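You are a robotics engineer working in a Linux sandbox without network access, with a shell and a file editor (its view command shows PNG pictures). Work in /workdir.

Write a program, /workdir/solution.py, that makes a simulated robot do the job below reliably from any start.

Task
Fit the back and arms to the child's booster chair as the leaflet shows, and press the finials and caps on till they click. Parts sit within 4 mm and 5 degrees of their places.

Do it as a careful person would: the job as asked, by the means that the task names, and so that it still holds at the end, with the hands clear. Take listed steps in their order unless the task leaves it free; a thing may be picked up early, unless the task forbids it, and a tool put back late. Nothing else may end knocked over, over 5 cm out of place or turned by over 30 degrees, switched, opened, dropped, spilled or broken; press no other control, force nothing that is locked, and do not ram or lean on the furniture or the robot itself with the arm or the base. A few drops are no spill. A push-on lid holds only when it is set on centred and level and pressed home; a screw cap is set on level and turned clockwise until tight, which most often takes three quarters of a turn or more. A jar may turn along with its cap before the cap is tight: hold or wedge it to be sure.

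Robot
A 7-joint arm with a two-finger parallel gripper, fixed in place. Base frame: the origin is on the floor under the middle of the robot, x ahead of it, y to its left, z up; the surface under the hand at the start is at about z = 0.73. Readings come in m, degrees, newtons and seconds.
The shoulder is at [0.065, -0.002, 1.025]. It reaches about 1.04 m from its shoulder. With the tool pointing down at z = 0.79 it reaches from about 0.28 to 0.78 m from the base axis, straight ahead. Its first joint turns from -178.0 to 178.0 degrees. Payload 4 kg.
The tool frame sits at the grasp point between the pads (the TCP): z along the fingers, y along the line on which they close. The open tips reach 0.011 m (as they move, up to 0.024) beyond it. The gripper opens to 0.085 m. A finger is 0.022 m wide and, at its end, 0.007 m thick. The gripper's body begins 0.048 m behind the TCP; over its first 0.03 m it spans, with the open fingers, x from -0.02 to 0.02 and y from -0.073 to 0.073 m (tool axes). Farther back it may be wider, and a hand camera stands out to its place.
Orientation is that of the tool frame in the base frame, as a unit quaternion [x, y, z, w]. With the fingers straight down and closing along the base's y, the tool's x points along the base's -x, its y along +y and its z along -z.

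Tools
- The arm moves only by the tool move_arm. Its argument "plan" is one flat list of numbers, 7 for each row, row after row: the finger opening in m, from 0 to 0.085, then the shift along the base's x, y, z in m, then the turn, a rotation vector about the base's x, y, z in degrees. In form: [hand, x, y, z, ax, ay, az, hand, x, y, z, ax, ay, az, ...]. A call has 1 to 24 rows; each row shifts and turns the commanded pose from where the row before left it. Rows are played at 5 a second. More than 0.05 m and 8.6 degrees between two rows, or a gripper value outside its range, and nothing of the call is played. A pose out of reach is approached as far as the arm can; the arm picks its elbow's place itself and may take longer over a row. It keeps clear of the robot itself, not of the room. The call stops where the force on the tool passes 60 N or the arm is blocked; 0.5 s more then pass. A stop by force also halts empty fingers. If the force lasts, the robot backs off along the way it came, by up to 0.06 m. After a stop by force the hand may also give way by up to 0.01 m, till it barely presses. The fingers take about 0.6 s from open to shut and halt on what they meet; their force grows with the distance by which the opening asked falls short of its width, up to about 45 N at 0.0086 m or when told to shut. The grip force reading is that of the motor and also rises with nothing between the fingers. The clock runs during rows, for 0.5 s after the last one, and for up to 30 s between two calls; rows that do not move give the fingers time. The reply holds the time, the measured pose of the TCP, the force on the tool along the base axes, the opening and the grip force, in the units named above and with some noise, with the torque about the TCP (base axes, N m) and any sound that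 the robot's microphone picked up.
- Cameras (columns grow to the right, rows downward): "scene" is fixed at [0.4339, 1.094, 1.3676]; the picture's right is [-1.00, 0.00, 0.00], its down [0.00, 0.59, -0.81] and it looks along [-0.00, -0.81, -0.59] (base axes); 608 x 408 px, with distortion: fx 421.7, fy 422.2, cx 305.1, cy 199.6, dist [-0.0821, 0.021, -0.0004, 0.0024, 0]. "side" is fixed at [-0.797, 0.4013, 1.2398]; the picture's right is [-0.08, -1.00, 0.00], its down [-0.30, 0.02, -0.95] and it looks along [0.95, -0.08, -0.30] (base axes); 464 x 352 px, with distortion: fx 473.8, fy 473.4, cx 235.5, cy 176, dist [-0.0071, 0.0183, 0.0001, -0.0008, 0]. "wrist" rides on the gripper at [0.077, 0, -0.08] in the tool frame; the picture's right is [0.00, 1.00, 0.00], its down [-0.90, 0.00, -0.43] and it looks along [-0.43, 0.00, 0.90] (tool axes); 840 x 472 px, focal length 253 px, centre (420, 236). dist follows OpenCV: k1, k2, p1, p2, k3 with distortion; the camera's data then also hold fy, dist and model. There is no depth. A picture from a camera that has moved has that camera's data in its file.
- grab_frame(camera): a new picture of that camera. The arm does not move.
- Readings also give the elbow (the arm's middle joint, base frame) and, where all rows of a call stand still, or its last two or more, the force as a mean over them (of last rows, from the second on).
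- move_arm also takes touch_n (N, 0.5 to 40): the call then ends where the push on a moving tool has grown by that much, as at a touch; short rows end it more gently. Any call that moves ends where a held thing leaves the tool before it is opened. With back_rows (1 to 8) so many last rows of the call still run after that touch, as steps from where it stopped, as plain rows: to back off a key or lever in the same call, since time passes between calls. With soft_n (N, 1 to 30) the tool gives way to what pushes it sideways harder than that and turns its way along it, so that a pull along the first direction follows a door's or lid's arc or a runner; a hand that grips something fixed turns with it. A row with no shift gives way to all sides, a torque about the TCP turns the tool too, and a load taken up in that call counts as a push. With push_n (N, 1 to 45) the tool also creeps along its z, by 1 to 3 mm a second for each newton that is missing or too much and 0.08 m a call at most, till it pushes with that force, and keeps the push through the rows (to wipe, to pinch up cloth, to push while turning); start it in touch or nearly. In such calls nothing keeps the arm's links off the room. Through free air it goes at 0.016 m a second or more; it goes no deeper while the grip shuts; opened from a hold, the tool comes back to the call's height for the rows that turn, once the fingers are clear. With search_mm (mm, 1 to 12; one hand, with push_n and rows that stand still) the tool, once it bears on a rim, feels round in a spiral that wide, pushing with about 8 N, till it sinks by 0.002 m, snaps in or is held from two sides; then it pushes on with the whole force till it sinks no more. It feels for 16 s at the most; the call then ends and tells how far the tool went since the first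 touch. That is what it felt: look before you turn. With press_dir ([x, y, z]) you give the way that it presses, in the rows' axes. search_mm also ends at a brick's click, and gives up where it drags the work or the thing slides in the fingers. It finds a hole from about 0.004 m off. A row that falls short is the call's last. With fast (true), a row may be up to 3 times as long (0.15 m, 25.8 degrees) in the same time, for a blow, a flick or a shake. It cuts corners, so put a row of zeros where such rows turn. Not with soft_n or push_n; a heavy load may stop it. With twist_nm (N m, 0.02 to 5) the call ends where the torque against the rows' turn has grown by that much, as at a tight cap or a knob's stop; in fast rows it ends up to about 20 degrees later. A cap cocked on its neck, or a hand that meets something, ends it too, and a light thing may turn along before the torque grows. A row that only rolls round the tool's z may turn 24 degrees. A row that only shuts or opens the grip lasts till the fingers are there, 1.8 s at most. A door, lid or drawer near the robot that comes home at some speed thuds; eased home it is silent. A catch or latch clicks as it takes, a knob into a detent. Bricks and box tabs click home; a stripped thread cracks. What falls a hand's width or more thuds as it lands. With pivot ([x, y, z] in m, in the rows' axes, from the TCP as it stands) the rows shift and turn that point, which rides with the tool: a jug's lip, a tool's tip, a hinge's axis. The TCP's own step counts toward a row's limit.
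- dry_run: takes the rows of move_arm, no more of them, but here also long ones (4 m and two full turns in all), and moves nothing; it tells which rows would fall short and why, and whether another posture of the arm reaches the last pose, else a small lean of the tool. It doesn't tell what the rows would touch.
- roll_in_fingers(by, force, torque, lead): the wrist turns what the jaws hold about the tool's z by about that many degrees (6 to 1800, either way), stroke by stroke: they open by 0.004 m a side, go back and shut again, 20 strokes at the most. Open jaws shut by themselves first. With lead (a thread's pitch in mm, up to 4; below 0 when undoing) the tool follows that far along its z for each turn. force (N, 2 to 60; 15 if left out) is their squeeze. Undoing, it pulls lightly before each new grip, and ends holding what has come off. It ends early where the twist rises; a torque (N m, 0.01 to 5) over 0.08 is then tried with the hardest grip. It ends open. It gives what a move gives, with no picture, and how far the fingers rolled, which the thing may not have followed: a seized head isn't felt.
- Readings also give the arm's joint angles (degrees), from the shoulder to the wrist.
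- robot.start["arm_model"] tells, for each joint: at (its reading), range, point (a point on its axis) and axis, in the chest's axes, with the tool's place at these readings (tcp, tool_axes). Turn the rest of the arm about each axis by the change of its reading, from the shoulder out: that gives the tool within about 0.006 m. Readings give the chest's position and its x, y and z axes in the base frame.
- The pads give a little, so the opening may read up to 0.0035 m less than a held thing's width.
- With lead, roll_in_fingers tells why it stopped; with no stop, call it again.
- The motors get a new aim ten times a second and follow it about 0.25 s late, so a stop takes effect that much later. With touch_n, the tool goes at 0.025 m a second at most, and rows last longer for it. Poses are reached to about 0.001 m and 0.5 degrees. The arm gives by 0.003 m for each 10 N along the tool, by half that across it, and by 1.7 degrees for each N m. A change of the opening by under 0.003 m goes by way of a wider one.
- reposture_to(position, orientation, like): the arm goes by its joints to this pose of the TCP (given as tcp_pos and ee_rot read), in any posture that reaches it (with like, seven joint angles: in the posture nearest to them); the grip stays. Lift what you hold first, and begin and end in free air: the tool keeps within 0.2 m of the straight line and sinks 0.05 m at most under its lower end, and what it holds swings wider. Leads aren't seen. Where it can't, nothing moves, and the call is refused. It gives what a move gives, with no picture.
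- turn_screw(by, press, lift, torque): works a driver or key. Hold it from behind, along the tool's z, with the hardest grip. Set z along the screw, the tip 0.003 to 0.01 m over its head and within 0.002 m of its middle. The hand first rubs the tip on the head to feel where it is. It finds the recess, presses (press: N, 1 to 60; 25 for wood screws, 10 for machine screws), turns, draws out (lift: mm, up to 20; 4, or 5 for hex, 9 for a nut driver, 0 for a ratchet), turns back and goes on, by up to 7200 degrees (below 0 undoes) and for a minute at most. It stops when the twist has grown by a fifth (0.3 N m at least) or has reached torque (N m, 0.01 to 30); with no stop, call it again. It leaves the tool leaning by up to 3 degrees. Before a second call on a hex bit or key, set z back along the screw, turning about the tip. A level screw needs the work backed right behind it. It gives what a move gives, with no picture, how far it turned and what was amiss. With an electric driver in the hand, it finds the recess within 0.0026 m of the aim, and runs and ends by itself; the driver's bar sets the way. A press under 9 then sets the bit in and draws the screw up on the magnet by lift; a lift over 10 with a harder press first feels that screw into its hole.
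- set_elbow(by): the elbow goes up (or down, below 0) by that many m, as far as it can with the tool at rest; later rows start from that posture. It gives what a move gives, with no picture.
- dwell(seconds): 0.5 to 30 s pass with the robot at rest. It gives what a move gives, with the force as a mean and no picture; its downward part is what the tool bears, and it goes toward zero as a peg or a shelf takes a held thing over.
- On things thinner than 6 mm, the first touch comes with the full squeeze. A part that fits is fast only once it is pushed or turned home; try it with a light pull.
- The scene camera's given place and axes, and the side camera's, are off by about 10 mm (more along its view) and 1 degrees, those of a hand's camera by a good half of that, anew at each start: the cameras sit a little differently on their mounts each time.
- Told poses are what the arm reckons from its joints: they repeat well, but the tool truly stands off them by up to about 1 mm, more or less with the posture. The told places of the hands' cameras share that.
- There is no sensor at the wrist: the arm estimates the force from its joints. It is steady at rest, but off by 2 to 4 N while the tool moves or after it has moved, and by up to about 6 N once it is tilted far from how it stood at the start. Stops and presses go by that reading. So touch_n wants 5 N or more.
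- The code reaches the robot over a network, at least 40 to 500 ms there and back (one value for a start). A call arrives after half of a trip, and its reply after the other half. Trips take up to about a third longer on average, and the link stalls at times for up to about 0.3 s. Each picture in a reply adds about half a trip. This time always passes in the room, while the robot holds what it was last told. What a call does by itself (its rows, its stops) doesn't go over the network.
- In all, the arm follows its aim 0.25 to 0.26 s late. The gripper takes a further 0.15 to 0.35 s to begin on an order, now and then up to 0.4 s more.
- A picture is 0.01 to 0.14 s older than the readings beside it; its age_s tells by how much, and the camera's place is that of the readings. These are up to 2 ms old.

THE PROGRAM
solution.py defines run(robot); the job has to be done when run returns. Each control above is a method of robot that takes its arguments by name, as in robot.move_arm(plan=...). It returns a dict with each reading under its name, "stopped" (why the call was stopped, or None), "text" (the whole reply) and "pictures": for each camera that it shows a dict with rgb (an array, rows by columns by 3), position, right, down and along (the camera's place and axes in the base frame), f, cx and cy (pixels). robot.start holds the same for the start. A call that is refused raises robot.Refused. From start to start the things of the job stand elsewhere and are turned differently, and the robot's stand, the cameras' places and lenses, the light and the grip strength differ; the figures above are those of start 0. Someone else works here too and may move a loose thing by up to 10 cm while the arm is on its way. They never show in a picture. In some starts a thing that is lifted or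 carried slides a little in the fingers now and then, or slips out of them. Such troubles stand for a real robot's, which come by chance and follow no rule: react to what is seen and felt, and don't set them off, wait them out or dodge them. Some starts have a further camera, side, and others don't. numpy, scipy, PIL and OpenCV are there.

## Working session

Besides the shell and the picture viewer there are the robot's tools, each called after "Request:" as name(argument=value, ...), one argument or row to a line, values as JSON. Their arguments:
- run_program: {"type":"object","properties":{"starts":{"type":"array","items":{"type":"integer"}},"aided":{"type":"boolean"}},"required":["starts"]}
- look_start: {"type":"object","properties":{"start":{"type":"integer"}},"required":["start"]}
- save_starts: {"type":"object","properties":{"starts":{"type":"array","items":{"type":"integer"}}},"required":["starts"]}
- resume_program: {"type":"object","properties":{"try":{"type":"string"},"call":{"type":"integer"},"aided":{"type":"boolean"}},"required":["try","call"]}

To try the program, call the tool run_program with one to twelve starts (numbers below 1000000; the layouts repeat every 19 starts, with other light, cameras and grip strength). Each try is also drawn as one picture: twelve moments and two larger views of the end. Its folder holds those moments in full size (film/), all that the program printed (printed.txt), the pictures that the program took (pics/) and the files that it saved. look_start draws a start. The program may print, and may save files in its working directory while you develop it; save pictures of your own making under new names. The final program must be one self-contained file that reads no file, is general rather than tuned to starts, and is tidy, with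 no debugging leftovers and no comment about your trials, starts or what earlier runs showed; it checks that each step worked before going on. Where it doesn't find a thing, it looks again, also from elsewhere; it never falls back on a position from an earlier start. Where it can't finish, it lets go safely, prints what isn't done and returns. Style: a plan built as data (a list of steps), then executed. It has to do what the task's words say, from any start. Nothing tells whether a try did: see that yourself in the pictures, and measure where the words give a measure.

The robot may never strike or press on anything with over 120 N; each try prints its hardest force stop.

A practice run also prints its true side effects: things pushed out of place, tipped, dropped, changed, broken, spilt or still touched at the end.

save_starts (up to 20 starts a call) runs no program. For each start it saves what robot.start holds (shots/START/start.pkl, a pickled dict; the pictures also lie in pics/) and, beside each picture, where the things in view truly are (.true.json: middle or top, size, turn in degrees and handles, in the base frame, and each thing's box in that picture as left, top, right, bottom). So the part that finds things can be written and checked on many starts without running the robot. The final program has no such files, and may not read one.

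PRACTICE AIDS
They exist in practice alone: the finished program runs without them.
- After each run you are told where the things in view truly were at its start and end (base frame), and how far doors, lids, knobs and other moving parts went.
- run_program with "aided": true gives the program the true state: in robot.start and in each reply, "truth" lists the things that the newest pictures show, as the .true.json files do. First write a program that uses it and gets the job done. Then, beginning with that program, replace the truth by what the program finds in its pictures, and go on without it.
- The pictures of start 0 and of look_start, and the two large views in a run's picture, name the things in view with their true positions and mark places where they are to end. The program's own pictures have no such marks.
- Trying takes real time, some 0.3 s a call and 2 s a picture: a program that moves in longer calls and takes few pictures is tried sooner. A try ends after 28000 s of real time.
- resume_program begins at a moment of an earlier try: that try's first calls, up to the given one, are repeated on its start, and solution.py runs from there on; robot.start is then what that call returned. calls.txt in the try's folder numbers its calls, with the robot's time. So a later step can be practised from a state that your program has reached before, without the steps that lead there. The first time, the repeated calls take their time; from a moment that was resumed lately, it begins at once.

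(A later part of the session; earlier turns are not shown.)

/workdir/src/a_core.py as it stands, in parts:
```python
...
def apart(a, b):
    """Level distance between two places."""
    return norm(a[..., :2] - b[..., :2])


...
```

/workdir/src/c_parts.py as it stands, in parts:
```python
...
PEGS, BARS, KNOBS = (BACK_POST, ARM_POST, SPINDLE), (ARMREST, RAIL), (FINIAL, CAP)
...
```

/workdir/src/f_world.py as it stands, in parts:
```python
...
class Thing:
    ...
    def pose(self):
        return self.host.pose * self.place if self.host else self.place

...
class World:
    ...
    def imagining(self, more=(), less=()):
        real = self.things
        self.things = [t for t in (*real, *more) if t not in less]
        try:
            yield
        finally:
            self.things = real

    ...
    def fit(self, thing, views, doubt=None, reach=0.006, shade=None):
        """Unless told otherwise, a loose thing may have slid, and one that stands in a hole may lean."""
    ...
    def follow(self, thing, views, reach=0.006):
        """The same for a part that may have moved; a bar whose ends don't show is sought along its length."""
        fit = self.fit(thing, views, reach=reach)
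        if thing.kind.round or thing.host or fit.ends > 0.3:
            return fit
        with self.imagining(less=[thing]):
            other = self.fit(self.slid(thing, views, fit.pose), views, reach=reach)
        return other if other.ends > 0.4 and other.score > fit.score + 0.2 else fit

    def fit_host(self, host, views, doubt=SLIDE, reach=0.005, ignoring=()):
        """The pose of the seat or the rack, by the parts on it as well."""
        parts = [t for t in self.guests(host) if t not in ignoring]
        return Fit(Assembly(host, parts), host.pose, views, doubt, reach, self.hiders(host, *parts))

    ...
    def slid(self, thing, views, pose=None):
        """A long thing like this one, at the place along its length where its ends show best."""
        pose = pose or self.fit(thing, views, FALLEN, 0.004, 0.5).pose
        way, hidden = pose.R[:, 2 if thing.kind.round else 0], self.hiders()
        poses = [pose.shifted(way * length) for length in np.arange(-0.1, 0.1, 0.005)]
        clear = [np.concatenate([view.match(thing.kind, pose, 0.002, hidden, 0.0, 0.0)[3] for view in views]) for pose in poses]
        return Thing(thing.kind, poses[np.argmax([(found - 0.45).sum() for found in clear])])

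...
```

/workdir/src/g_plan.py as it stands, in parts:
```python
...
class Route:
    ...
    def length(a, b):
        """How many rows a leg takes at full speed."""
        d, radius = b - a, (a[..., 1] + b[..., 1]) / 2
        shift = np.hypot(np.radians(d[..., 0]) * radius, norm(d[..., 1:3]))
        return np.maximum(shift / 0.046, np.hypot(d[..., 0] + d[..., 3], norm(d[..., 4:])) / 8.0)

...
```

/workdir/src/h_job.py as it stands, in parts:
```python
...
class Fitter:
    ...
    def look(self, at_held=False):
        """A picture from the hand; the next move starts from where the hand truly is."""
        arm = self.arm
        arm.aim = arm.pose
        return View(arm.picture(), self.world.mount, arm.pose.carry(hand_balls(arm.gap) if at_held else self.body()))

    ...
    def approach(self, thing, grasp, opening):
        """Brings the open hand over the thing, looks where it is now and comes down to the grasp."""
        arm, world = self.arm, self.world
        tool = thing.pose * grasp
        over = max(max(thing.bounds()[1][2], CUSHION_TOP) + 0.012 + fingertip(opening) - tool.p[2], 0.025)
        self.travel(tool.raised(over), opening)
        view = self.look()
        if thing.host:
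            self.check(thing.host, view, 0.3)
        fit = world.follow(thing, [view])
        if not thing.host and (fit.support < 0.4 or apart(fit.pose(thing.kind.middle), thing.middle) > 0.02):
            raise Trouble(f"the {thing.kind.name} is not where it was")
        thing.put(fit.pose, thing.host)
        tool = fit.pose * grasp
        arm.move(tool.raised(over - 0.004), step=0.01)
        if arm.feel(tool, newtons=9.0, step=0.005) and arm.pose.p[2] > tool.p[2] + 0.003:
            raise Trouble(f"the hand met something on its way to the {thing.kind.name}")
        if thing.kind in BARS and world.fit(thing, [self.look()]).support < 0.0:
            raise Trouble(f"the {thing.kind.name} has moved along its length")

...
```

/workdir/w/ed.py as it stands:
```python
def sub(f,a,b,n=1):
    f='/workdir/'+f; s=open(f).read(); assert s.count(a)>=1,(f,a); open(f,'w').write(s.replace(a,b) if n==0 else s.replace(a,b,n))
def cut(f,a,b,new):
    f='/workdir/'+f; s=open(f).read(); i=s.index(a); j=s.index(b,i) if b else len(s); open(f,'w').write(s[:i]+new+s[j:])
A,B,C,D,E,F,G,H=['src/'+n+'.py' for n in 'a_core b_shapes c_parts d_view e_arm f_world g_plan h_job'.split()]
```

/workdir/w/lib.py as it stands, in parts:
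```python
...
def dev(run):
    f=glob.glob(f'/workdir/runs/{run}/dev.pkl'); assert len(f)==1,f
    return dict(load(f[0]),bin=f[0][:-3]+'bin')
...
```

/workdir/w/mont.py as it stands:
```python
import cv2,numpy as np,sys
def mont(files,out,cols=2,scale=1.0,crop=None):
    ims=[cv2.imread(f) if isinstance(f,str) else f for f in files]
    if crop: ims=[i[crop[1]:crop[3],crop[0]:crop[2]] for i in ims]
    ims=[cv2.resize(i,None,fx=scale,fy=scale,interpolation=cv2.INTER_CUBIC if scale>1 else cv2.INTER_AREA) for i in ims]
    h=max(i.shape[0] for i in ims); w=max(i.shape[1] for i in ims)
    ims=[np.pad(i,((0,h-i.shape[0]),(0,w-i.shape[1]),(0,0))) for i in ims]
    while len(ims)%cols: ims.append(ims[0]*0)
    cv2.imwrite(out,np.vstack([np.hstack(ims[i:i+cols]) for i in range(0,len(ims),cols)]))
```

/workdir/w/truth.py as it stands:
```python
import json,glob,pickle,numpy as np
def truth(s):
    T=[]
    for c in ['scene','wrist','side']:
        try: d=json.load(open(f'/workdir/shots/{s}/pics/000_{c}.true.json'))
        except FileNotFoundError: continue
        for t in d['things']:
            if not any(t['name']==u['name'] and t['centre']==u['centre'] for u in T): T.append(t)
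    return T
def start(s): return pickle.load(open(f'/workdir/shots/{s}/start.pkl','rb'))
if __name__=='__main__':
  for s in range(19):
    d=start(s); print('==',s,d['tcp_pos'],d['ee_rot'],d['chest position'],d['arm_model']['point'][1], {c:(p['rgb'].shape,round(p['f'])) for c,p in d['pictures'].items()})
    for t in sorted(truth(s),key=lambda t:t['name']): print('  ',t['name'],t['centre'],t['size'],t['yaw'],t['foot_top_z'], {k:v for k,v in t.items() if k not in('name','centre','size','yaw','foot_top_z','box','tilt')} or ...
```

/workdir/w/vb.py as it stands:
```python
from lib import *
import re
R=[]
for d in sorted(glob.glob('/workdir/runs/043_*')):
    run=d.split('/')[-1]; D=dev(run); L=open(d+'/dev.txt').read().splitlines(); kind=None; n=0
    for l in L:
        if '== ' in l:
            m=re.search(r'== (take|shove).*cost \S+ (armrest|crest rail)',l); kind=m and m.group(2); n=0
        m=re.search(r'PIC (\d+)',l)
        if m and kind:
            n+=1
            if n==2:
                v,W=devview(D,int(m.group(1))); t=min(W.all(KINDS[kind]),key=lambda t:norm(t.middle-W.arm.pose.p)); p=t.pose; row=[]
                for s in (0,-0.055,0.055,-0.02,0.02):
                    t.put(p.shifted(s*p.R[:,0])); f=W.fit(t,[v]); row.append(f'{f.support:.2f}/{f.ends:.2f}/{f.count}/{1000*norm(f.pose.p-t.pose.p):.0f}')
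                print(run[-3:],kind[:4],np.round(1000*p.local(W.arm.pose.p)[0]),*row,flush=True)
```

```bash
cd /workdir/w; cat > e.py <<'E'
from ed import *
sub(H,"if thing.kind in BARS and world.fit(thing, [self.look()]).support < 0.0:","if thing.kind in BARS and world.has_slid(thing, self.look()):")
sub(F,"if thing.kind.round or thing.host or fit.ends > 0.3:","if thing.kind not in BARS or thing.host or fit.ends > 0.3:")
sub(F,'    def fit_host(self','''    def has_slid(self, thing, view):
        """Whether the view shows a bar better at another place along its length."""
        with self.imagining(less=[thing]):
            here, there = (self.fit(t, [view]) for t in (thing, self.slid(thing, [view], thing.pose)))
        best = there if there.support + there.score > here.support + here.score + 0.15 else here
        return apart(best.pose.p, thing.pose.p) > 0.006

    def fit_host(self''')
E
python3 e.py; sed -i "s|t.put(p.shifted(s\*p.R\[:,0\])); f=W.fit(t,\[v\]); row.append(.*|t.put(p.shifted(s*p.R[:,0])); row.append(int(W.has_slid(t,v)))|; s|for s in (0,-0.055,0.055,-0.02,0.02)|for s in (0,0.002,-0.002,-0.057,0.053,-0.022,0.018,-0.09,0.09,0.036,-0.036)|" vb.py; time python3 vb.py | awk '{printf "%s | ", $0} NR%2==0{print ""}'; python3 - <<'E'
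from lib import *
for run,i in (('043_start200',41),('043_start210',26)):
    D=dev(run)
    for P in D['pics'][i:i+2]: print(run,[(np.round(u['centre'],3).tolist(),u['tilt']) for u in P['truth'] if 'armrest' in u['name'] and 'cap' not in u['name']])
E
```

```text
196 armr -15.0 0 0 0 1 1 1 1 1 1 1 1 | 196 armr -58.0 0 0 0 1 1 1 1 1 1 1 1 | 
196 cres 27.0 0 0 0 1 1 1 1 1 1 1 1 | 197 armr 65.0 0 0 0 1 1 1 1 1 1 1 1 | 
197 armr -34.0 0 0 0 1 1 1 1 1 1 1 1 | 197 armr -34.0 0 0 0 1 1 1 1 1 1 1 1 | 
197 cres 28.0 0 0 0 1 1 1 1 1 1 1 1 | 198 armr -19.0 0 0 0 1 1 1 1 1 1 1 1 | 
198 armr -47.0 0 0 0 1 1 1 1 1 1 1 1 | 198 cres -28.0 0 0 0 1 1 1 1 1 1 1 1 | 
199 armr -33.0 0 0 0 1 1 1 1 1 1 1 1 | 199 armr -56.0 0 0 0 1 1 1 1 1 1 1 1 | 
199 cres -52.0 0 0 0 1 1 1 1 1 1 1 1 | 200 armr -34.0 0 0 0 1 1 1 1 1 1 1 1 | 
200 armr -18.0 0 0 0 1 1 1 1 1 1 1 1 | 200 cres -2.0 0 0 0 1 1 1 1 1 1 1 1 | 
203 cres -51.0 0 0 0 1 1 1 1 1 1 1 1 | 203 armr -33.0 0 0 0 1 1 1 1 1 1 1 1 | 
203 armr -9.0 0 0 0 1 1 1 1 1 1 1 1 | 203 cres -25.0 0 0 0 1 1 1 1 1 1 1 1 | 
205 armr 6.0 0 0 0 1 1 1 1 1 1 1 1 | 205 armr -56.0 0 0 0 1 1 1 1 1 1 1 1 | 
205 cres -28.0 0 0 0 1 1 1 1 1 1 1 1 | 205 cres 28.0 0 0 0 1 1 1 1 1 1 1 1 | 
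207 armr -34.0 0 0 0 1 1 1 1 1 1 1 1 | 207 armr -9.0 0 0 0 1 1 1 1 1 1 1 1 | 
207 cres 1.0 0 0 0 1 1 1 1 1 1 1 1 | 210 armr 20.0 0 0 0 1 1 1 1 1 1 1 1 | 
210 armr -44.0 0 0 0 1 1 1 1 1 1 1 1 | 210 armr -34.0 0 0 0 1 0 1 1 1 1 1 1 | 
210 cres -27.0 0 0 0 1 1 0 0 1 1 1 1 | 212 armr -34.0 0 0 0 1 1 1 1 1 1 1 1 | 
212 armr -33.0 0 0 0 1 1 1 1 1 1 1 1 | 212 cres -27.0 0 0 0 1 1 1 1 1 1 1 1 | 
043_start200 [([0.325, 0.621, 0.736], 0), ([0.331, 0.535, 0.857], 0)]
043_start200 [([0.361, 0.708, 0.736], 0), ([0.331, 0.535, 0.857], 0)]
043_start210 [([0.305, 0.717, 0.736], 0), ([0.142, 0.62, 0.736], 0)]
043_start210 [([0.305, 0.717, 0.736], 0), ([0.136, 0.55, 0.736], 0)]
real	0m25.509s
user	0m25.620s
sys	0m0.088s
```

```bash
cd /workdir; ls; ls w src; cat w/build.sh; wc -l src/*.py; cat w/tail.py
```

```text
pics
runs
shots
solution.py
src
start0
w
src:
a_core.py
b_shapes.py
c_parts.py
d_view.py
e_arm.py
f_world.py
g_plan.py
h_job.py

w:
a.png
a.txt
armbench.py
armset.pkl
armset.py
b.png
b.txt
ba0.py
base0.py
bench.py
build.sh
cam.py
d0.npy
dropbench.py
dropset.py
e.py
e1.py
e2.py
e3.py
e4.py
e5.py
e6.py
e7.py
e8.py
ed.py
elb.npy
elb.py
elb2.py
elb3.py
exp1.py
exp2.py
fallen.pkl
fallset.py
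fb.py
gm.py
held_t.py
held_v.py
hm.py
kin_t.py
lib.py
m_scene_0.png
m_scene_18.png
m_scene_9.png
m_wrist_0.png
m_wrist_12.png
m_wrist_18.png
m_wrist_6.png
maps.py
mem.py
misses.py
mkworlds.py
mont.py
mounts.pkl
o.png
only_survey.py
pegbench.py
pegset.pkl
pegset.py
plan_old.py
plan_t.py
pv.py
pv2.py
rackbench.py
raw.py
reach.py
res.pkl
res0.3.pkl
res0.6.pkl
res0.pkl
res1.0.pkl
s1.pkl
s2.pkl
seatsup.py
shapefit.py
slides.py
slips.py
src_old1
src_old2
src_old3
src_old4
src_old5
src_old6
src_old7
src_old8
src_old9
stat.py
stuck.pkl
stuck.py
survey.py
surveys.py
sw.py
syn.py
synr.py
synv.py
t.py
t1.py
t2.py
t3.py
tail.py
thelp.py
truth.py
v1.pkl
v2.pkl
vb.py
vf.py
viasrc.py
vol.py
vs.py
wl.py
worlds.pkl
wp.py
wq.py
x.py
#!/bin/bash
# usage: build.sh 'python for run(robot) body'
cd /workdir; cat src/*.py w/tail.py > solution.py
if [ -f "$1" ]; then cat "$1" >> solution.py; else printf 'def run(robot):\n    %s\n' "${1:-dev_run(robot)}" >> solution.py; fi
python3 -c "import runpy; runpy.run_path('solution.py')" && wc -l src/*.py | tail -1
   160 src/a_core.py
   230 src/b_shapes.py
    95 src/c_parts.py
   244 src/d_view.py
   154 src/e_arm.py
   425 src/f_world.py
   315 src/g_plan.py
   494 src/h_job.py
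  2117 total


# ======================= DEV TAIL (not part of the final program) =======================
import pickle, time as _time, traceback, os
np.set_printoptions(suppress=True, linewidth=200)
KINDS = {k.name: k for k in list(globals().values()) if isinstance(k, Kind)}
class Dev:
    calls = 0; pics = []; states = []; f = None; job = None; t = 0.0
def dlog(*a):
    print(f"[{Dev.calls:3d} {Dev.t:5.1f}]", *a, file=Dev.f, flush=True)
def mm(v): return np.round(np.asarray(v) * 1000, 1)
def dpose(a, b):
    """b relative to a, in a's axes: mm and degrees"""
    return np.r_[mm(a.local(b.p)), np.round(turn_between(a.R, b.R) @ a.R, 1)]
def gindex(kind, g): return next((i for i, o in enumerate(kind.grips) if o.grasps is getattr(g, "grasps", None)), None)
def snapshot(job):
    w = job.world; T = w.things
    host = lambda t: None if t.host is None else 'arm' if t.host is job.arm else T.index(t.host)
    d = dict(kin=job.kin.__dict__, mount=w.mount, aim=(job.arm.aim.p, job.arm.aim.R), opening=job.arm.opening, call=Dev.calls,
             tool=(job.arm.pose.p, job.arm.pose.R), gap=job.arm.gap, grip=job.arm.held_by and gindex(job.held.kind, job.arm.held_by), clicks=job.arm.clicks,
             origin=job.origin and (job.origin.target.p, job.origin.target.R, job.origin.host and T.index(job.origin.host)), hold=job.hold and (job.hold.p, job.hold.R),
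             things=[(t.kind.name, t.place.p, t.place.R, host(t), {k: v for k, v in t.__dict__.items() if isinstance(v, (bool, int, float, str))}) for t in T])
    return d
def planes(w, c):
    if w.shape[1] == 3: return w
    if w.min() > 0.99: return np.zeros((0, 3))
    y, x = np.nonzero(abs(w) < 0.1); k = np.linalg.lstsq(np.column_stack([-(x * 0.004 + c[0]), -(y * 0.004 + c[1]), np.ones(len(x))]), w[y, x], rcond=None)[0]
    return k[None]
def restore(job, d, ground):
    w = job.world; w.mount = d['mount']; w.things[:] = [Thing(KINDS[n], Pose(p, R)) for n, p, R, h, x in d['things']]
    for t, (n, p, R, h, x) in zip(w.things, d['things']):
        t.host = None if h is None else job.arm if h == 'arm' else w.things[h]; t.__dict__.update(x)
    w.seat = next(iter(w.all(SEAT)), None); w.rack = next(iter(w.all(RACK)), None)
    job.arm.held_by = job.held and job.held.kind.grips[d.get("grip") or 0]; job.hold = Pose(*d['hold']) if d.get('hold') else job.held and job.held.place
    job.width = d['gap']; w.tidy = False; job.arm.clicks = d.get('clicks', 0)
    if d.get('origin'): p, R, h = d['origin']; job.origin = Choice(0, job.held, Pose(p, R), host=None if h is None else w.things[h])
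    if ground:
        G = w.ground = Ground.__new__(Ground); G.walls, G.edge, G.clutter, c, G.beyond = ground; G.walls = job.kin.walls = planes(G.walls, c); G.shoulder = job.kin.shoulder; G.chart = Chart([], c + 0.7, 0.7, 0.004)
    job.arm.aim = Pose(*d['aim']); job.arm.opening = d['opening']
def stash(b):
    with open('dev.bin', 'ab') as f: at = f.tell(); f.write(b.tobytes())
    return at, len(b)
def dump():
    G = Dev.job.world.ground
    pickle.dump(dict(pics=Dev.pics, states=Dev.states, ground=G and (G.walls, G.edge, G.clutter, G.chart.corner, G.beyond)), open('dev.pkl', 'wb'))
class Spy:
    def __init__(s, robot): s.r = robot; s.start = robot.start; s.Refused = robot.Refused
    def __getattr__(s, name):
        def call(**k):
            Dev.calls += 1
            r = getattr(s.r, name)(**k); Dev.t = r.get('time', Dev.t)
            if name == 'grab_frame':
                Dev.pics.append(dict(cam={a: b for a, b in r['pictures'][k['camera']].items() if a != 'rgb'}, camera=k['camera'], state=snapshot(Dev.job),
                                     png=stash(cv2.imencode('.png', np.asarray(r['pictures'][k['camera']]['rgb']))[1]), truth=r.get('truth'),
                                     tool=(r.get('tcp_pos'), r.get('ee_rot'), r.get('finger_gap'))))
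                dlog('PIC', len(Dev.pics) - 1, k['camera'])
            else:
                ex = [l.replace('the force on the tool changed by as much as was asked', 'TOUCH')[:140] for l in r['text'].splitlines() if not l.startswith(('time', 'tcp', 'ee_', 'force', 'wrist_t', 'finger', 'joint', 'elbow', 'chest', 'mean'))]
                o = {a: b for a, b in k.items() if a not in ('plan', 'position', 'orientation', 'like')}
                P = Pose(r['tcp_pos'], Rotation.from_quat(r['ee_rot']).as_matrix())
                dlog(' ', name[:4], len(k.get('plan', [])) // 7, o or '', np.round(Dev.job.kin.polar(P), 4)[1:3], np.round(Dev.job.kin.polar(P)[[0, 3, 4, 5]]).astype(int), 'F', r['force'], 'T', r['wrist_torque'], 'gap', mm(r['finger_gap']), 'elb', int(1000 * (np.array(r['elbow']) - Dev.job.kin.shoulder) @ heading(bearing(Dev.job.kin.wrist(P)) + 90)), *ex)
            return r
        return call
_Fit = Fit.__init__
def _fit(self, kind, guess, views, *a, **k):
    _Fit(self, kind, guess, views, *a, **k)
    if Dev.f and (len(views) == 1 or Dev.states[-1]['name'] == 'verify') and Dev.job.world.ground and not Dev.quiet and not (k.get('frame') and Dev.job.held):
        dlog('    fit', getattr(kind, 'name', 'chair'), len(views), f"sup {self.support:.2f} ends {self.ends:.2f} n {self.count}", dpose(guess, self.pose), f"lean {self.pose.lean:.1f}")
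Fit.__init__ = _fit; Dev.quiet = False
NAMES = {'back post': 'back post', 'arm post': 'arm post', 'spindle': 'spindle', 'armrest': 'chair armrest', 'crest rail': 'rail', 'finial': 'finial', 'cap': 'cap'}
def describe(t, short=0):
    c = t.pose((t.kind.balls[:, :3].min(0) + t.kind.balls[:, :3].max(0)) / 2); T = [u for p in Dev.pics[-1:] for u in p['truth'] or [] if NAMES[t.kind.name] in u['name']]
    u = min(T, key=lambda u: norm(u['centre'] - c), default=None); true = f"e{norm(u['centre'] - c) * 1000:.0f} t{u['tilt']}" if u else ''
    return true if short else f"{t.kind.name} {np.round(c, 3)} lean {t.pose.lean:.0f} {t.host and t.host.kind.name} TRUE {true}"
def _hush(cls, name):
    f = getattr(cls, name)
    def g(*a, **k):
        was, Dev.quiet = Dev.quiet, True
        try: r = f(*a, **k)
        finally: Dev.quiet = was
        if not was: dlog('   ', name, r if not isinstance(r, Thing) else describe(r))
        if name == 'find_fallen': dlog('       ', a[1].name, *[f"{f.support:.2f}/{f.count} l{f.pose.lean:.0f} {describe(Thing(t.kind, f.pose, t.host), 1)} |" for t, f in sorted(a[0].debug, key=lambda x: -(x[1].support - 0.55) * x[1].count)[:4]])
        return r
    setattr(cls, name, g)
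for _n in ('find_loose', 'find_rack', 'find_seat', 'find_fallen'): _hush(World, _n)
_ch = Fitter.check_held
def _check_held(self, *a, **k):
    t = self.held; before = t.pose; fit = _ch(self, *a, **k); pads = self.arm.pose.nudged([0, 0, 0.014, 0, 0, 0]); g = before.local(pads.p)
    dlog('    held', t.kind.name, f"sup {fit.support:.2f} ends {fit.ends:.2f} n {fit.count} pads", mm((t.pose(g) - pads.p) @ pads.R), 'origin', mm((t.pose.p - before.p) @ pads.R), np.round(turn_between(before.R, t.pose.R) @ pads.R, 1), f"lean {t.pose.lean:.1f} z {t.pose.p[2]:.4f}")
    T = Dev.pics[-1]['truth']
    if T and (S := [u for u in T if 'seat' in u['name']]):
        c = t.pose((t.kind.balls[:, :3].min(0) + t.kind.balls[:, :3].max(0)) / 2); off = self.world.seat.pose.p - 0.017 * UP - S[0]['centre']
        u = min(T, key=lambda u: norm(u['centre'] + off - c)); dlog('       true-held', mm((u['centre'] + off - c) @ pads.R), 'tilt', u['tilt'])
    return fit
Fitter.check_held = _check_held
def _trace(name):
    f = getattr(Fitter, name)
    def g(self, *a, **k):
        show = lambda x: x.name if isinstance(x, Kind) else x.kind.name if isinstance(x, Thing) else f"cost {x.cost:.1f} {x.thing.kind.name} {x.grip and gindex(x.thing.kind, x.grip)} {x.host and x.host.kind.name}" if isinstance(x, Choice) else '' if isinstance(x, (Pose, View, list)) else x
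        Dev.states.append(dict(name=name, step=Dev.step, **snapshot(self)))
        dlog('==', name, f"(state {len(Dev.states) - 1})", *map(show, a))
        try: return f(self, *a, **k)
        except Trouble as e: dlog('!! ', name, e); raise
    setattr(Fitter, name, g)
for _n in ('survey', 'fit', 'take', 'lower', 'press', 'let_go', 'verify', 'shove', 'rearrange', 'search', 'recover', 'finish', 'look_closely', 'push_home', 'give_up', 'draw_seat_near', 'lay_out', 'set_down'):
    if hasattr(Fitter, _n): _trace(_n)
_play = Arm.play
def _play_dropping(self, rows, **o):
    if Dev.drop is None or not self.held_by: return _play(self, rows, **o)
    if Dev.drop == 99:
        if len(rows) < 5 or o: return _play(self, rows, **o)
        Dev.drop = len(rows) - int(Dev.rng.integers(1, 4))
    if Dev.drop >= len(rows):
        Dev.drop -= len(rows); return _play(self, rows, **o)
    k, Dev.drop = Dev.drop, None; rows = list(rows[:k + 3])
    if len(rows) > 24: _play(self, rows[:10], **o); rows, k = rows[10:], k - 10
    dlog('   FORCED DROP')
    self.reply = self.robot.move_arm(plan=[float(v) for i, r in enumerate(rows) for v in (self.opening if i < k else self.gap + 0.008, *r)] + [self.gap + 0.008] + [0.0] * 6)
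    self.aim = self.pose; self.held_by = None
    raise Slipped('forced drop')
Arm.play = _play_dropping; Dev.drop = None
def begin(robot, resume=None):
    Dev.f = open('dev.txt', 'w'); Dev.step = 0
    if resume:
        D = pickle.load(open(f'/workdir/runs/{resume[0]}/dev.pkl', 'rb')); d = D['states'][resume[1]]
        Kinematics.__init__ = lambda s, st: s.__dict__.update(d['kin']); Dev.calls = d['call']; Dev.step = d['step']
    Dev.job = job = Fitter(Spy(robot))
    if resume: restore(job, d, D['ground'])
    return job
def dev_run(robot, resume=None, last=99, drops=0.0, kinds=None):
    job = begin(robot, resume); rng = np.random.default_rng(int(next(iter(robot.start['pictures'].values()))['rgb'].sum()) % 100000 if robot.start.get('pictures') else 0)
    global TRIES; TRIES = 4
    try:
        if resume and len(resume) > 2: job.recover()
        for Dev.step in range(Dev.step, min(len(PLAN), last + 1)):
            step = PLAN[Dev.step]; Dev.drop = None
            if step.arguments and rng.random() < drops and (kinds is None or step.arguments[0] in kinds): Dev.rng = rng; Dev.drop = 99 if rng.random() < 0.6 else int(rng.integers(1, 14))
            if not attempt(job, step._replace(action=getattr(Fitter, step.action.__name__))):
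                job.give_up(); print('GAVE UP at step', Dev.step, Dev.t); break
        else: print('finished', Dev.t)
    except Exception as e:
        dlog(traceback.format_exc()); print('CRASH at step', Dev.step, Dev.t, repr(e))
    finally: dump()
```

```bash
cd /workdir; cat src/a_core.py src/b_shapes.py src/c_parts.py
```

```text
from collections import namedtuple
from contextlib import contextmanager, suppress
from copy import copy
from itertools import islice

import cv2
import numpy as np
from scipy.spatial.transform import Rotation

UP = np.array([0.0, 0.0, 1.0])
DOWN = np.diag([1.0, -1.0, -1.0])
MM = 0.001


class Trouble(Exception):
    """A step did not work out."""


class Slipped(Trouble):
    """The part is no longer between the fingers."""


class NoWay(Trouble):
    """The hand cannot get there; it has not moved."""


# --------------------------------------------------------------------------- geometry

def heading(degrees):
    a = np.radians(degrees)
    return np.stack([np.cos(a), np.sin(a), np.zeros_like(a)], -1)


def bearing(v):
    return np.degrees(np.arctan2(v[..., 1], v[..., 0]))


def wrap(degrees):
    return (degrees + 180.0) % 360.0 - 180.0


def norm(v):
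    return np.linalg.norm(v, axis=-1)


def dot(a, b):
    return (a * b).sum(-1)


def unit(v):
    return v / np.maximum(norm(v), 1e-12)[..., None]


def apart(a, b):
    """Level distance between two places."""
    return norm(a[..., :2] - b[..., :2])


def at_height(p, z):
    return np.array([p[0], p[1], z], float)


def turn(vector):
    """Rotation matrix of a rotation vector in degrees."""
    return cv2.Rodrigues(np.radians(np.asarray(vector, float)))[0]


def turn_between(a, b):
    """Rotation vector (degrees, base axes) that takes orientation a to b."""
    return Rotation.from_matrix(b @ a.T).as_rotvec(degrees=True)


def turn_onto(a, b):
    """The least rotation that takes direction a to direction b."""
    axis = np.cross(a, b)
    return turn(unit(axis) * np.degrees(np.arctan2(norm(axis), a @ b)))


def hand(yaw, pitch=0.0, roll=0.0):
    """Fingers down, camera toward yaw; pitch swings the tips to the camera's side, roll to tool y."""
    angles = np.stack(np.broadcast_arrays(yaw, -roll, -pitch), -1)
    return Rotation.from_euler("ZXY", angles, degrees=True).as_matrix() @ DOWN


class Pose:
    """A place with an orientation, or an array of them."""

    def __init__(self, p=(0, 0, 0), R=None):
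        self.p = np.array(p, float)
        self.R = np.eye(3) if R is None else np.array(R, float)

    @classmethod
    def flat(cls, p, yaw):
        return cls(p, hand(np.asarray(yaw, float)) @ DOWN)

    @property
    def yaw(self):
        return bearing(self.R[:, 0])

    @property
    def lean(self):
        return float(np.degrees(np.arccos(np.clip(self.R[2, 2], -1, 1))))

    def __call__(self, points):
        return np.asarray(points, float) @ self.R.T + self.p

    def __mul__(self, other):
        return Pose((self.R @ other.p[..., None])[..., 0] + self.p, self.R @ other.R)

    def __getitem__(self, index):
        return Pose(self.p[index], self.R[index])

    def inverse(self):
        return Pose(-self.R.T @ self.p, self.R.T)

    def local(self, points):
        return (np.asarray(points, float) - self.p) @ self.R

    def shifted(self, d):
        return Pose(self.p + d, self.R)

    def raised(self, dz):
        return self.shifted(np.multiply.outer(dz, UP))

    def nudged(self, d):
        """Moved by d[:3] (m) and turned by d[3:] (degrees), both in its own axes."""
        return self * Pose(d[:3], turn(d[3:6]))

    def turned(self, rotation, about):
        return Pose(about + rotation @ (self.p - about), rotation @ self.R)

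    def carry(self, balls):
        """Balls (x, y, z, radius) given in this frame, in the outer one."""
        centres = balls[:, :3] @ self.R.swapaxes(-1, -2) + self.p[..., None, :]
        return np.concatenate([centres, np.broadcast_to(balls[:, 3:], centres.shape[:-1] + (1,))], -1)


def gather(poses):
    return Pose([pose.p for pose in poses], [pose.R for pose in poses])


def rod(a, b, radius):
    """A row of balls from a to b."""
    count = int(np.ceil(norm(np.subtract(a, b)) / radius)) + 1
    return np.column_stack([np.linspace(a, b, count), np.full(count, radius)])


def off_walls(walls, points):
    """How far the points are from upright walls, each given as its normal (x, y) and its distance along that."""
    return (walls[:, 2] - points[..., :2] @ walls[:, :2].T).min(-1, initial=1.0)


def behind(balls, eye, points):
    """Which of the points the balls hide from the eye."""
    to, rays = balls[:, :3] - eye, points - eye
    along = unit(rays) @ to.T
    grazing = np.sqrt(np.maximum(dot(to, to) - balls[:, 3] ** 2, 1e-9))
    return ((along > grazing) & (along < norm(rays)[..., None])).any(-1)


# --------------------------------------------------------------------------- shapes

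# What sets a surface off from the table's wood, as weights of red, green and blue.
PALE, RED, LIGHT = np.array([-1.0, 0.0, 1.0]), np.array([1.0, -1.0, 0.0]), np.full(3, 0.5)
DARK, WHITE = -LIGHT, np.array([-0.8, -2.0, 2.8])


def rim_edges(points, outward, eye):
    """Normals of the planes through the eye that touch a level rim at these points."""
    normals = unit(np.cross(np.cross(UP, outward), points - eye))
    return normals * np.sign((normals * outward).sum(1, keepdims=True))


class Lathe:
    """A turned solid round z, from (height, radius) pairs in mm."""

    def __init__(self, tint, profile):
        self.tint = tint
        self.z, self.r = np.array(profile, float).T * MM
        self.top = self.z[-1] * UP
        heights = np.linspace(self.z[0] + 0.004, self.z[-1] - 0.004, int(np.ptp(self.z) / 0.006) + 1)
        self.balls = np.array([[0, 0, z, self.radius(z + np.linspace(-3, 3, 7) * MM).max()] for z in heights])

    def radius(self, z):
        return np.interp(z, self.z, self.r)

    def distance(self, p):
        side = np.hypot(p[..., 0], p[..., 1]) - self.radius(p[..., 2])
        end = np.maximum(self.z[0] - p[..., 2], p[..., 2] - self.z[-1])
        return np.where((side > 0) & (end > 0), np.hypot(side, end), np.maximum(side, end))

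    def edges(self, eye):
        """Points and normals of the outline as seen from the eye."""
        z = np.arange(self.z[0] + 0.0005, self.z[-1], 0.0025)
        r = self.radius(z)
        slope = (self.radius(z + 1e-5) - r) / 1e-5
        cosine = (r + slope * (eye[2] - z)) / max(np.hypot(eye[0], eye[1]), 1e-6)
        z, r, slope, angle = (v[abs(cosine) < 1] for v in (z, r, slope, np.degrees(np.arccos(cosine.clip(-1, 1)))))
        points, normals = [], []
        for side in (-1, 1):
            out = heading(bearing(eye) + side * angle)
            points.append(out * r[:, None] + np.outer(z, UP))
            normals.append(unit(out - np.outer(slope, UP)))
        out = heading(np.arange(0.0, 360.0, 15.0) + bearing(eye))
        for height, radius in zip(self.z, self.r):
            points.append(out * radius + height * UP)
            normals.append(rim_edges(points[-1], out, eye))
        points, normals = np.vstack(points), np.vstack(normals)
        beside = points + 0.00025 * normals
        along = unit(beside - eye)[:, None] * (0.1 * np.linspace(-1, 1, 61) ** 3)[:, None]
        outer = self.distance(beside[:, None] + along).min(1) > 0.00015
        return points[outer], normals[outer]


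class Slab:
    """A board with round corners; sizes in mm. With solid, its sides are tinted like its top."""

    def __init__(self, tint, length, width, low, high, corner, middle=(0, 0), solid=False):
        self.tint, self.solid = tint, solid
        self.half = np.array([length, width, high - low]) * MM / 2
        self.middle, self.top = np.array([*middle, (low + high) / 2]) * MM, np.array([*middle, high]) * MM
        core, points, outward = self.half[:2] - corner * MM, [], []
        for quarter, signs in enumerate([(1, 1), (-1, 1), (-1, -1), (1, -1)]):
            a, b = np.r_[core * signs, 0], np.r_[core * (-signs[1], signs[0]), 0]
            straight = np.linspace(a, b, int(norm(a - b) / 0.004) + 2)
            points += [a] * 3 + list(straight)
            outward += list(heading(90.0 * quarter + np.r_[22, 45, 68, np.full(len(straight), 90)]))
        self.outward = np.array(outward)
        self.rim = np.array(points) + self.outward * corner * MM + self.middle
        radius = 1.2 * self.half.min()
        counts = np.maximum(np.round(self.half / radius * 1.3), 1).astype(int)
        steps = [np.linspace(-1, 1, n) * max(h - self.half.min(), 0) if h > radius else [0.0]
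                 for h, n in zip(self.half, np.maximum(counts, 2))]
        grid = np.stack(np.meshgrid(*steps), -1).reshape(-1, 3) + self.middle
        self.balls = np.column_stack([grid, np.full(len(grid), radius)])

    def distance(self, p):
        out = abs(p - self.middle) - self.half
        return np.linalg.norm(np.maximum(out, 0), axis=-1) + np.minimum(out.max(-1), 0)

    def edges(self, eye):
        facing = ((eye - self.rim) * self.outward).sum(1) > 0
        above = np.sign(eye[2] - self.middle[2])
        points = self.rim + np.outer(np.where(facing & self.solid, -above, above), UP) * self.half[2]
        return points, rim_edges(points, self.outward, eye)


class Ring:
    """A level edge such as a hole's mouth, on a face that looks up (1) or down (-1); sizes in mm.

    Only the part within span degrees of the eye's side counts."""

    def __init__(self, x, y, z, diameter, tint=DARK, span=180, face=1):
        self.middle, self.radius = np.array([x, y, z]) * MM, diameter * MM / 2
        self.tint, self.span, self.face = tint, span, face

    def edges(self, eye):
        in_sight = self.face * unit(eye - self.middle)[2] > 0.1
        out = heading(np.linspace(-1, 1, 49)[1:48 * int(in_sight):2] * self.span + bearing(eye - self.middle))
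        points = self.middle + self.radius * out
        return points, rim_edges(points, out, eye)


class Foot:
    """The near side of a peg's lower end, which stands out against a dark hole."""
    tint = LIGHT

    def __init__(self, shape):
        self.shape = shape

    def edges(self, eye):
        points, normals = self.shape.edges(eye)
        keep = (points[:, 2] < 0.035) & (normals @ heading(bearing(eye)) > 0.55)
        return points[keep], normals[keep]


class Outline:
    """The edges of some shapes together, each point with its tint."""

    def __init__(self, *pieces):
        self.pieces = [piece for piece in pieces if piece.tint is not None]

    def edges(self, eye):
        found = [(*piece.edges(eye), piece.tint) for piece in self.pieces]
        return (np.vstack([f[0] for f in found]), np.vstack([f[1] for f in found]),
                np.vstack([np.tile(f[2], (len(f[0]), 1)) for f in found]))


def sign(tint, length, width, z, inset, outset, middle=(0, 0), count=32):
    """What to search for: (inner point, outer point, tint) round an outline; sizes in mm."""
    slab = Slab(tint, length, width, z, z + 1, min(length, width) / 2 if length == width else 2, middle)
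    way = np.r_[0, np.cumsum(np.linalg.norm(np.diff(slab.rim, axis=0), axis=1))]
    return [(slab.rim[i] - inset * MM * slab.outward[i], slab.rim[i] + outset * MM * slab.outward[i], tint)
            for i in np.searchsorted(way, (np.arange(count) + 0.5) / count * way[-1])]


class Rest(namedtuple("Rest", "signs period pose", defaults=[Pose()])):
    """A way to lie on a level surface, and the signs by which it is found; they look alike after a turn by period."""

    def ways(self, found):
        """The poses that a thing may have whose signs show at found."""
        return [found.nudged([0, 0, 0, 0, 0, yaw]) * self.pose for yaw in range(0, 360, self.period or 360)]


class Kind(Outline):
    """A part in its own axes: its shape, how it may lie and how it is handled.

    marks show on it where it lies and rims in the hand; spins leave it alike; stages are the heights
    over its place at which it is lined up on its way down, slides how far it is seen to slide in the fingers (mm)."""

    def __init__(self, name, solids, marks=(), rims=(), rests=(), grips=(), hooks=(), spins=range(0, 360, 15),
                 stages=(), slides=()):
        super().__init__(*solids, *marks)
        self.name, self.solids, self.rests, self.grips, self.hooks = name, solids, rests, grips, hooks
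        self.balls, self.round, self.in_hand = solids[0].balls, isinstance(solids[0], Lathe), Outline(*solids, *rims)
        self.middle, self.slides = self.balls[:, :3].mean(0), np.array(slides) * MM
        self.spins, self.stages = Pose.flat(np.zeros((len(spins), 3)), spins), np.array(stages) * MM

    def distance(self, points):
        return np.min([solid.distance(points) for solid in self.solids], axis=0)


CAMERA, CAMERA_AXES = np.array([0.077, 0.0, -0.08]), np.array([[0, 1, 0], [-0.9, 0, -0.43], [-0.43, 0, 0.9]]).T


def fingertip(gap):
    """How far the fingertips stand beyond the TCP at this opening."""
    return float(np.interp(gap, [0.0, 0.02, 0.04, 0.06, 0.085], [0.0243, 0.0238, 0.022, 0.0185, 0.011]))


class Grip:
    """Ways to take a part where it is this wide, as the tool in the part's axes; sizes in mm.

    The pads meet it at this height and at one of the places along it, bite short of the fingertips,
    or higher where they would reach under the height named by above.
    After a rolled grasp it turns flat to the pads, which gives the hold.
    A rough grip only serves to move it elsewhere on the table; risk adds to a grip's cost."""

    def __init__(self, width, height, bite, pitches, places=(0,), yaws=(0,), rolls=(0,), rough=False, above=-99, risk=0):
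        self.width, self.opening, self.rough = width * MM, (width + 15) * MM, rough
        x, yaw, pitch, roll = (v.ravel() for v in np.meshgrid(places, yaws, pitches, rolls))
        z = np.maximum(height, above + abs(heading(pitch)) @ [bite, 11, 0])
        self.depth, points = fingertip(self.width) - bite * MM, np.column_stack([x, 0 * x, z]) * MM
        self.grasps, self.holds = (Pose(points - self.depth * R[..., 2], R) for R in (hand(yaw, pitch, roll), hand(yaw, pitch)))
        self.costs = (x / 50) ** 2 + rough + risk

    def narrowed(self):
        """The same with the fingers barely wider than the part, for tight places."""
        grip = copy(self)
        grip.opening = self.width + 0.007
        return grip


# A way to move a thing over the table: tool poses and directions (bearings) in its axes. The fingers push from
# behind, going lower by sink as they do, or they shut on a handle: the part that is fitted at that place.
Hook = namedtuple("Hook", "tools opening ways risk sink handle", defaults=[0, 0, None])


def hooks(slab, depth, sides, opening=0.07, risk=0, sink=0):
    """Both fingertips behind a side of the slab, at most depth (mm) below its top, with the camera either way."""
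    found = []
    for side in sides:
        tools, out = [], heading(side)
        for R in [hand(side + back, pitch) for back in (0, 180) for pitch in range(-16, 45, 4)]:
            corners, slope = R[:, 0] * [[-0.011], [0.011]], R[:, 2] @ out / R[2, 2]
            near = corners[(corners @ out).argmin()]
            lift = near[2] - corners[:, 2].min()
            if lift < 0.4 * depth * MM:
                place = slab.top + (abs(out) @ slab.half + 0.008 + max(-slope, 0) * depth * MM) * out + (lift - depth * MM) * UP
                tools.append(Pose(place - near - fingertip(opening) * R[:, 2], R))
        found.append(Hook(gather(tools), opening, side + 180 + np.array([0, 8, -8, 16, -16]), risk, sink * MM))
    return found


def hand_balls(gap):
    """The gripper, its camera and the wrist as balls in the tool's axes."""
    tip, inner, shut = fingertip(gap), gap / 2, 1 - gap / 0.085
    balls = [rod((0, -0.016, -0.07), (0, 0.016, -0.07), 0.022), rod((0, 0, -0.108), (0, 0, -0.14), 0.041),
             rod((0, 0, -0.17), (0, 0, -0.31), 0.047), rod((0.056, -0.032, -0.15), (0.056, 0.032, -0.15), 0.02),
             [[-0.04, 0, -0.097, 0.027], [0.055, 0, -0.112, 0.012], [0.083, 0, -0.092, 0.023]]]
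    for side in (-1, 1):
        knuckle = (0, side * (0.06 - 0.007 * shut), -0.088 + 0.024 * shut)
        balls += [rod((0, side * (inner + 0.021), tip - 0.049), knuckle, 0.012), rod(knuckle, (0, side * 0.03, -0.085), 0.012)]
        for x in (-1, 1):
            balls += [rod((x * 0.007, side * (inner + 0.004), tip - 0.004), (x * 0.007, side * (inner + 0.004), tip - 0.02), 0.0042),
                      rod((x * 0.005, side * (inner + 0.008), tip - 0.026), (x * 0.005, side * (inner + 0.008), tip - 0.034), 0.008),
                      rod((x * 0.01, side * (inner + 0.011), tip - 0.043), (x * 0.01, side * 0.013, -0.075), 0.0095)]
    return np.vstack(balls)


# --------------------------------------------------------------------------- the kit

TABLE, RACK_TOP, SEAT_TOP, CUSHION_TOP = 0.73, 0.755, 0.776, 0.788
POST_FOOT = [(-20, 4.5), (-18, 6), (0, 6), (0.01, 9.6), (4, 10.4), (9, 10.9), (14, 8.2), (22, 10.8), (31, 11.4),
             (38, 11.3), (52, 9.7), (63, 8.3), (68, 10.5), (74.99, 11.9)]
LEANS, ACROSS = (0, 10, -10, 20, -20, 30), (90, -90, 70, -70, 50, -50)


def lying(shape, pitch):
    """A turned part on its side (90) or upside down (180) with its middle over the origin."""
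    middle = (shape.z[0] + shape.z[-1]) / 2 * UP
    return Pose(shape.r.max() * UP if pitch < 180 else middle, turn([0, -pitch, 0])) * Pose(-middle)


def peg(name, profile, grip, waists, rims=(), above=0, slides=(9, 15)):
    """It is fitted with the grip (width, height, bite); one that has fallen is taken across a waist (width, height)."""
    shape = Lathe(WHITE, profile)
    width, middle = 2 * shape.r.max() / MM, shape.balls[:, 2].mean() / MM
    signs = sign(1.2 * PALE + 2 * LIGHT, np.ptp(shape.z) / MM, width, width / 2, width / 2 - 1, 6, count=28)
    grips = [Grip(*grip, LEANS + (-30, -45, -60), above=above)]
    grips += [Grip(across, z, 8, ACROSS, rough=True, risk=((z - middle) / 40) ** 2) for across, z in waists]
    return Kind(name, [shape], rims=rims, rests=[Rest(signs, 180, lying(shape, 90))], grips=grips, stages=(42, 29), slides=slides,
                hooks=hooks(Slab(None, np.ptp(shape.z) / MM, width, 0, width, 1), width - 2, (0, 180), 0.0))


def knob(name, shape, grip, tint):
    signs = sign(tint, grip[0], grip[0], grip[1], 7, 10, count=8)
    return Kind(name, [shape], [Ring(0, 0, 0, 10.5, face=-1)], stages=(28, 16), slides=(5,),
                rests=[Rest(signs, 0), Rest(signs, 45, lying(shape, 90)), Rest(signs, 0, lying(shape, 180))],
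                grips=[Grip(*grip, LEANS + (-30, -45)), Grip(*grip, LEANS[:3], (-7, 7), rough=True),
                       Grip(*grip, (-60, -90, 90, -120, -150, 150), rough=True)])


BACK_POST = peg("back post", POST_FOOT + [(75, 7.6), (151, 7.6), (151.01, 5), (192.5, 5), (197, 2.6)],
                (15, 140, 10), [(15, 95), (22.6, 35), (15, 130), (12, -11), (10, 180)],
                [Ring(0, 0, 75, 23.8, DARK, 75), Ring(0, 0, 75, 15.2, LIGHT, 75)])
ARM_POST = peg("arm post", POST_FOOT + [(75, 5), (95.6, 5), (99.6, 2.7)], (10, 87, 8), [(22.6, 35), (12, -10), (10, 88)], above=78)
SPINDLE = peg("spindle", [(-20, 3), (-18, 4), (0, 4.1), (18, 5.9), (30, 6.8), (55, 7.1), (70, 6.8), (110, 5.3), (145, 4.1),
                          (152, 4), (162.7, 1.8)], (9.2, 136, 10), [(14, 58), (12, 20), (11, 105), (8, -12), (8.2, 150)],
              slides=())
SPINDLE_TAPER = 0.08
FINIAL = knob("finial", Lathe(RED, [(0, 7.6), (2, 9.6), (5, 10.6), (10, 11.1), (14, 10.7), (17, 9.6), (19.5, 7.3), (21, 3.5)]),
              (22, 10, 7), 2.5 * RED)
CAP = knob("cap", Lathe(DARK, [(0, 10.4), (12, 10.5), (15, 9), (16.5, 4)]), (21, 9, 6), 1.8 * DARK)
BOARD = Slab(LIGHT, 195, 29.3, 0, 11.7, 9.4)
ARMREST = Kind("armrest", [BOARD], [Ring(81.7, 0, 12, 15.2), Ring(-68.1, 0, 12, 10.2)],
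               rims=[Ring(81.7, 0, 12, 18.5), Ring(-68.1, 0, 12, 14.3)],
               rests=[Rest(sign(3 * LIGHT, 195, 29, 12, 6, 6, count=40), 180)],
               grips=[Grip(30, 6, 4, LEANS, (5, 20, -12, -30, -50)), Grip(30, 6, 4, LEANS, (5, 20, -12), (180,), risk=1),
                      Grip(30, 6, 4, LEANS, (-30, -50), (180,), risk=20),
                      Grip(30, 6, 4, LEANS + (40,), (50, 75, -75, -40), (0, 180), rough=True)],
               hooks=hooks(BOARD, 10, (90, 270)) + hooks(BOARD, 10, (0, 180), 0.012),
               spins=(0,), stages=(138, 126, 85, 68, 48, 29, 16))
RAIL = Kind("crest rail", [Slab(RED, 248.5, 19, 1.2, 33.5, 5.7, solid=True)],
            [Ring(x, 0, 34, 9.7) for x in (-108, 108)] + [Ring(36 * i, 0, 1, 9.7, face=-1) for i in range(-3, 4)],
            rests=[Rest(sign(2.5 * RED, 249, 19, 24, 8, 16, count=40), 180),
                   Rest(sign(2.5 * RED, 249, 33, 14, 8, 12, count=40), 180, Pose([0, 0.0173, 0.0095], turn([90, 0, 0]))),
                   Rest(sign(2.5 * RED, 249, 19, 24, 8, 16, count=40), 180, Pose([0, 0, 0.0347], turn([180, 0, 0])))],
            grips=[Grip(20, 22, 10, LEANS, (0, 25, -25, -50), rolls=(0, 14, -14, 22, -22)), Grip(20, 22, 10, LEANS, (-70, -100), rough=True)],
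            spins=(0, 180), stages=(62, 50, 34, 16), slides=(6, 12))
PLANK, CUSHION = Slab(LIGHT, 258.4, 228.3, -46, -1, 16), Slab(PALE, 174.3, 168.3, 0, 10, 5, (0, -18.1), solid=True)
SEAT = Kind("seat", [PLANK, CUSHION],
            [Ring(36 * i, 92, 0, 15 if abs(i) == 3 else 12) for i in range(-3, 4)] + [Ring(x, -58, 0, 15) for x in (-108, 108)],
            rests=[Rest(sign(2.5 * PALE, 172, 171, 8, 12, 12), 90)],
            hooks=hooks(CUSHION, 8.5, range(0, 360, 90), sink=6) + hooks(PLANK, 32, range(0, 360, 90), risk=4))

# The parts in the leaflet's order, each with its place in the seat's axes.
CHAIR = [(kind, Pose.flat(np.array([x, y, z]) * MM, yaw)) for kind, row, y, z, yaw in [
    (BACK_POST, (-108, 108), 92, 0, 0), (ARM_POST, (-108, 108), -58, 0, 0), (ARMREST, (-108, 108), 9.5, 75, 90),
    (SPINDLE, (0, -36, 36, -72, 72), 92, 0, 0), (RAIL, (0,), 92, 151, 0),
    (FINIAL, (-108, 108), 92, 185, 0), (CAP, (-108, 108), -58, 87, 0)] for x in row]
SEAT.hooks += [Hook(place * Grip(30, 6, 4, LEANS, (-10, -30), (0, 180)).grasps, 0.045, np.arange(0, 360, 30), 6, handle=place)
               for kind, place in CHAIR if kind is ARMREST]
PEGS, BARS, KNOBS = (BACK_POST, ARM_POST, SPINDLE), (ARMREST, RAIL), (FINIAL, CAP)
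RACK_HOLES = [(kind, Pose([x * MM, y * MM, 0])) for kind, x, y in [
    (BACK_POST, 100, 24), (BACK_POST, 100, -24), (ARM_POST, -100, 24), (ARM_POST, -100, -24),
    (SPINDLE, 50, 24), (SPINDLE, 0, 24), (SPINDLE, -50, -24), (SPINDLE, 0, -24), (SPINDLE, 50, -24)]]
RACK = Kind("rack", [Slab(None, 237, 84, -25, 0, 2)], [Ring(*place.p / MM, 11 if kind is SPINDLE else 14) for kind, place in RACK_HOLES])


def first_place(kind):
    return next(place for other, place in CHAIR if other is kind)


def rack_signs(filled):
    """Pale pegs at the holes that are filled, dark mouths at the others, on a greenish board."""
    signs = sign(-8 * RED, 237, 84, 0, 8, 12, count=12)
    for (_, place), full in zip(RACK_HOLES, filled):
        if full:
            signs += [s for z in (24, 56) for s in sign(3 * PALE, 10, 10, z, 5, 17, place.p[:2] / MM, 3)]
        else:
            signs += sign(2 * DARK, 10, 10, 0, 5, 9, place.p[:2] / MM, 4)
    return signs
```

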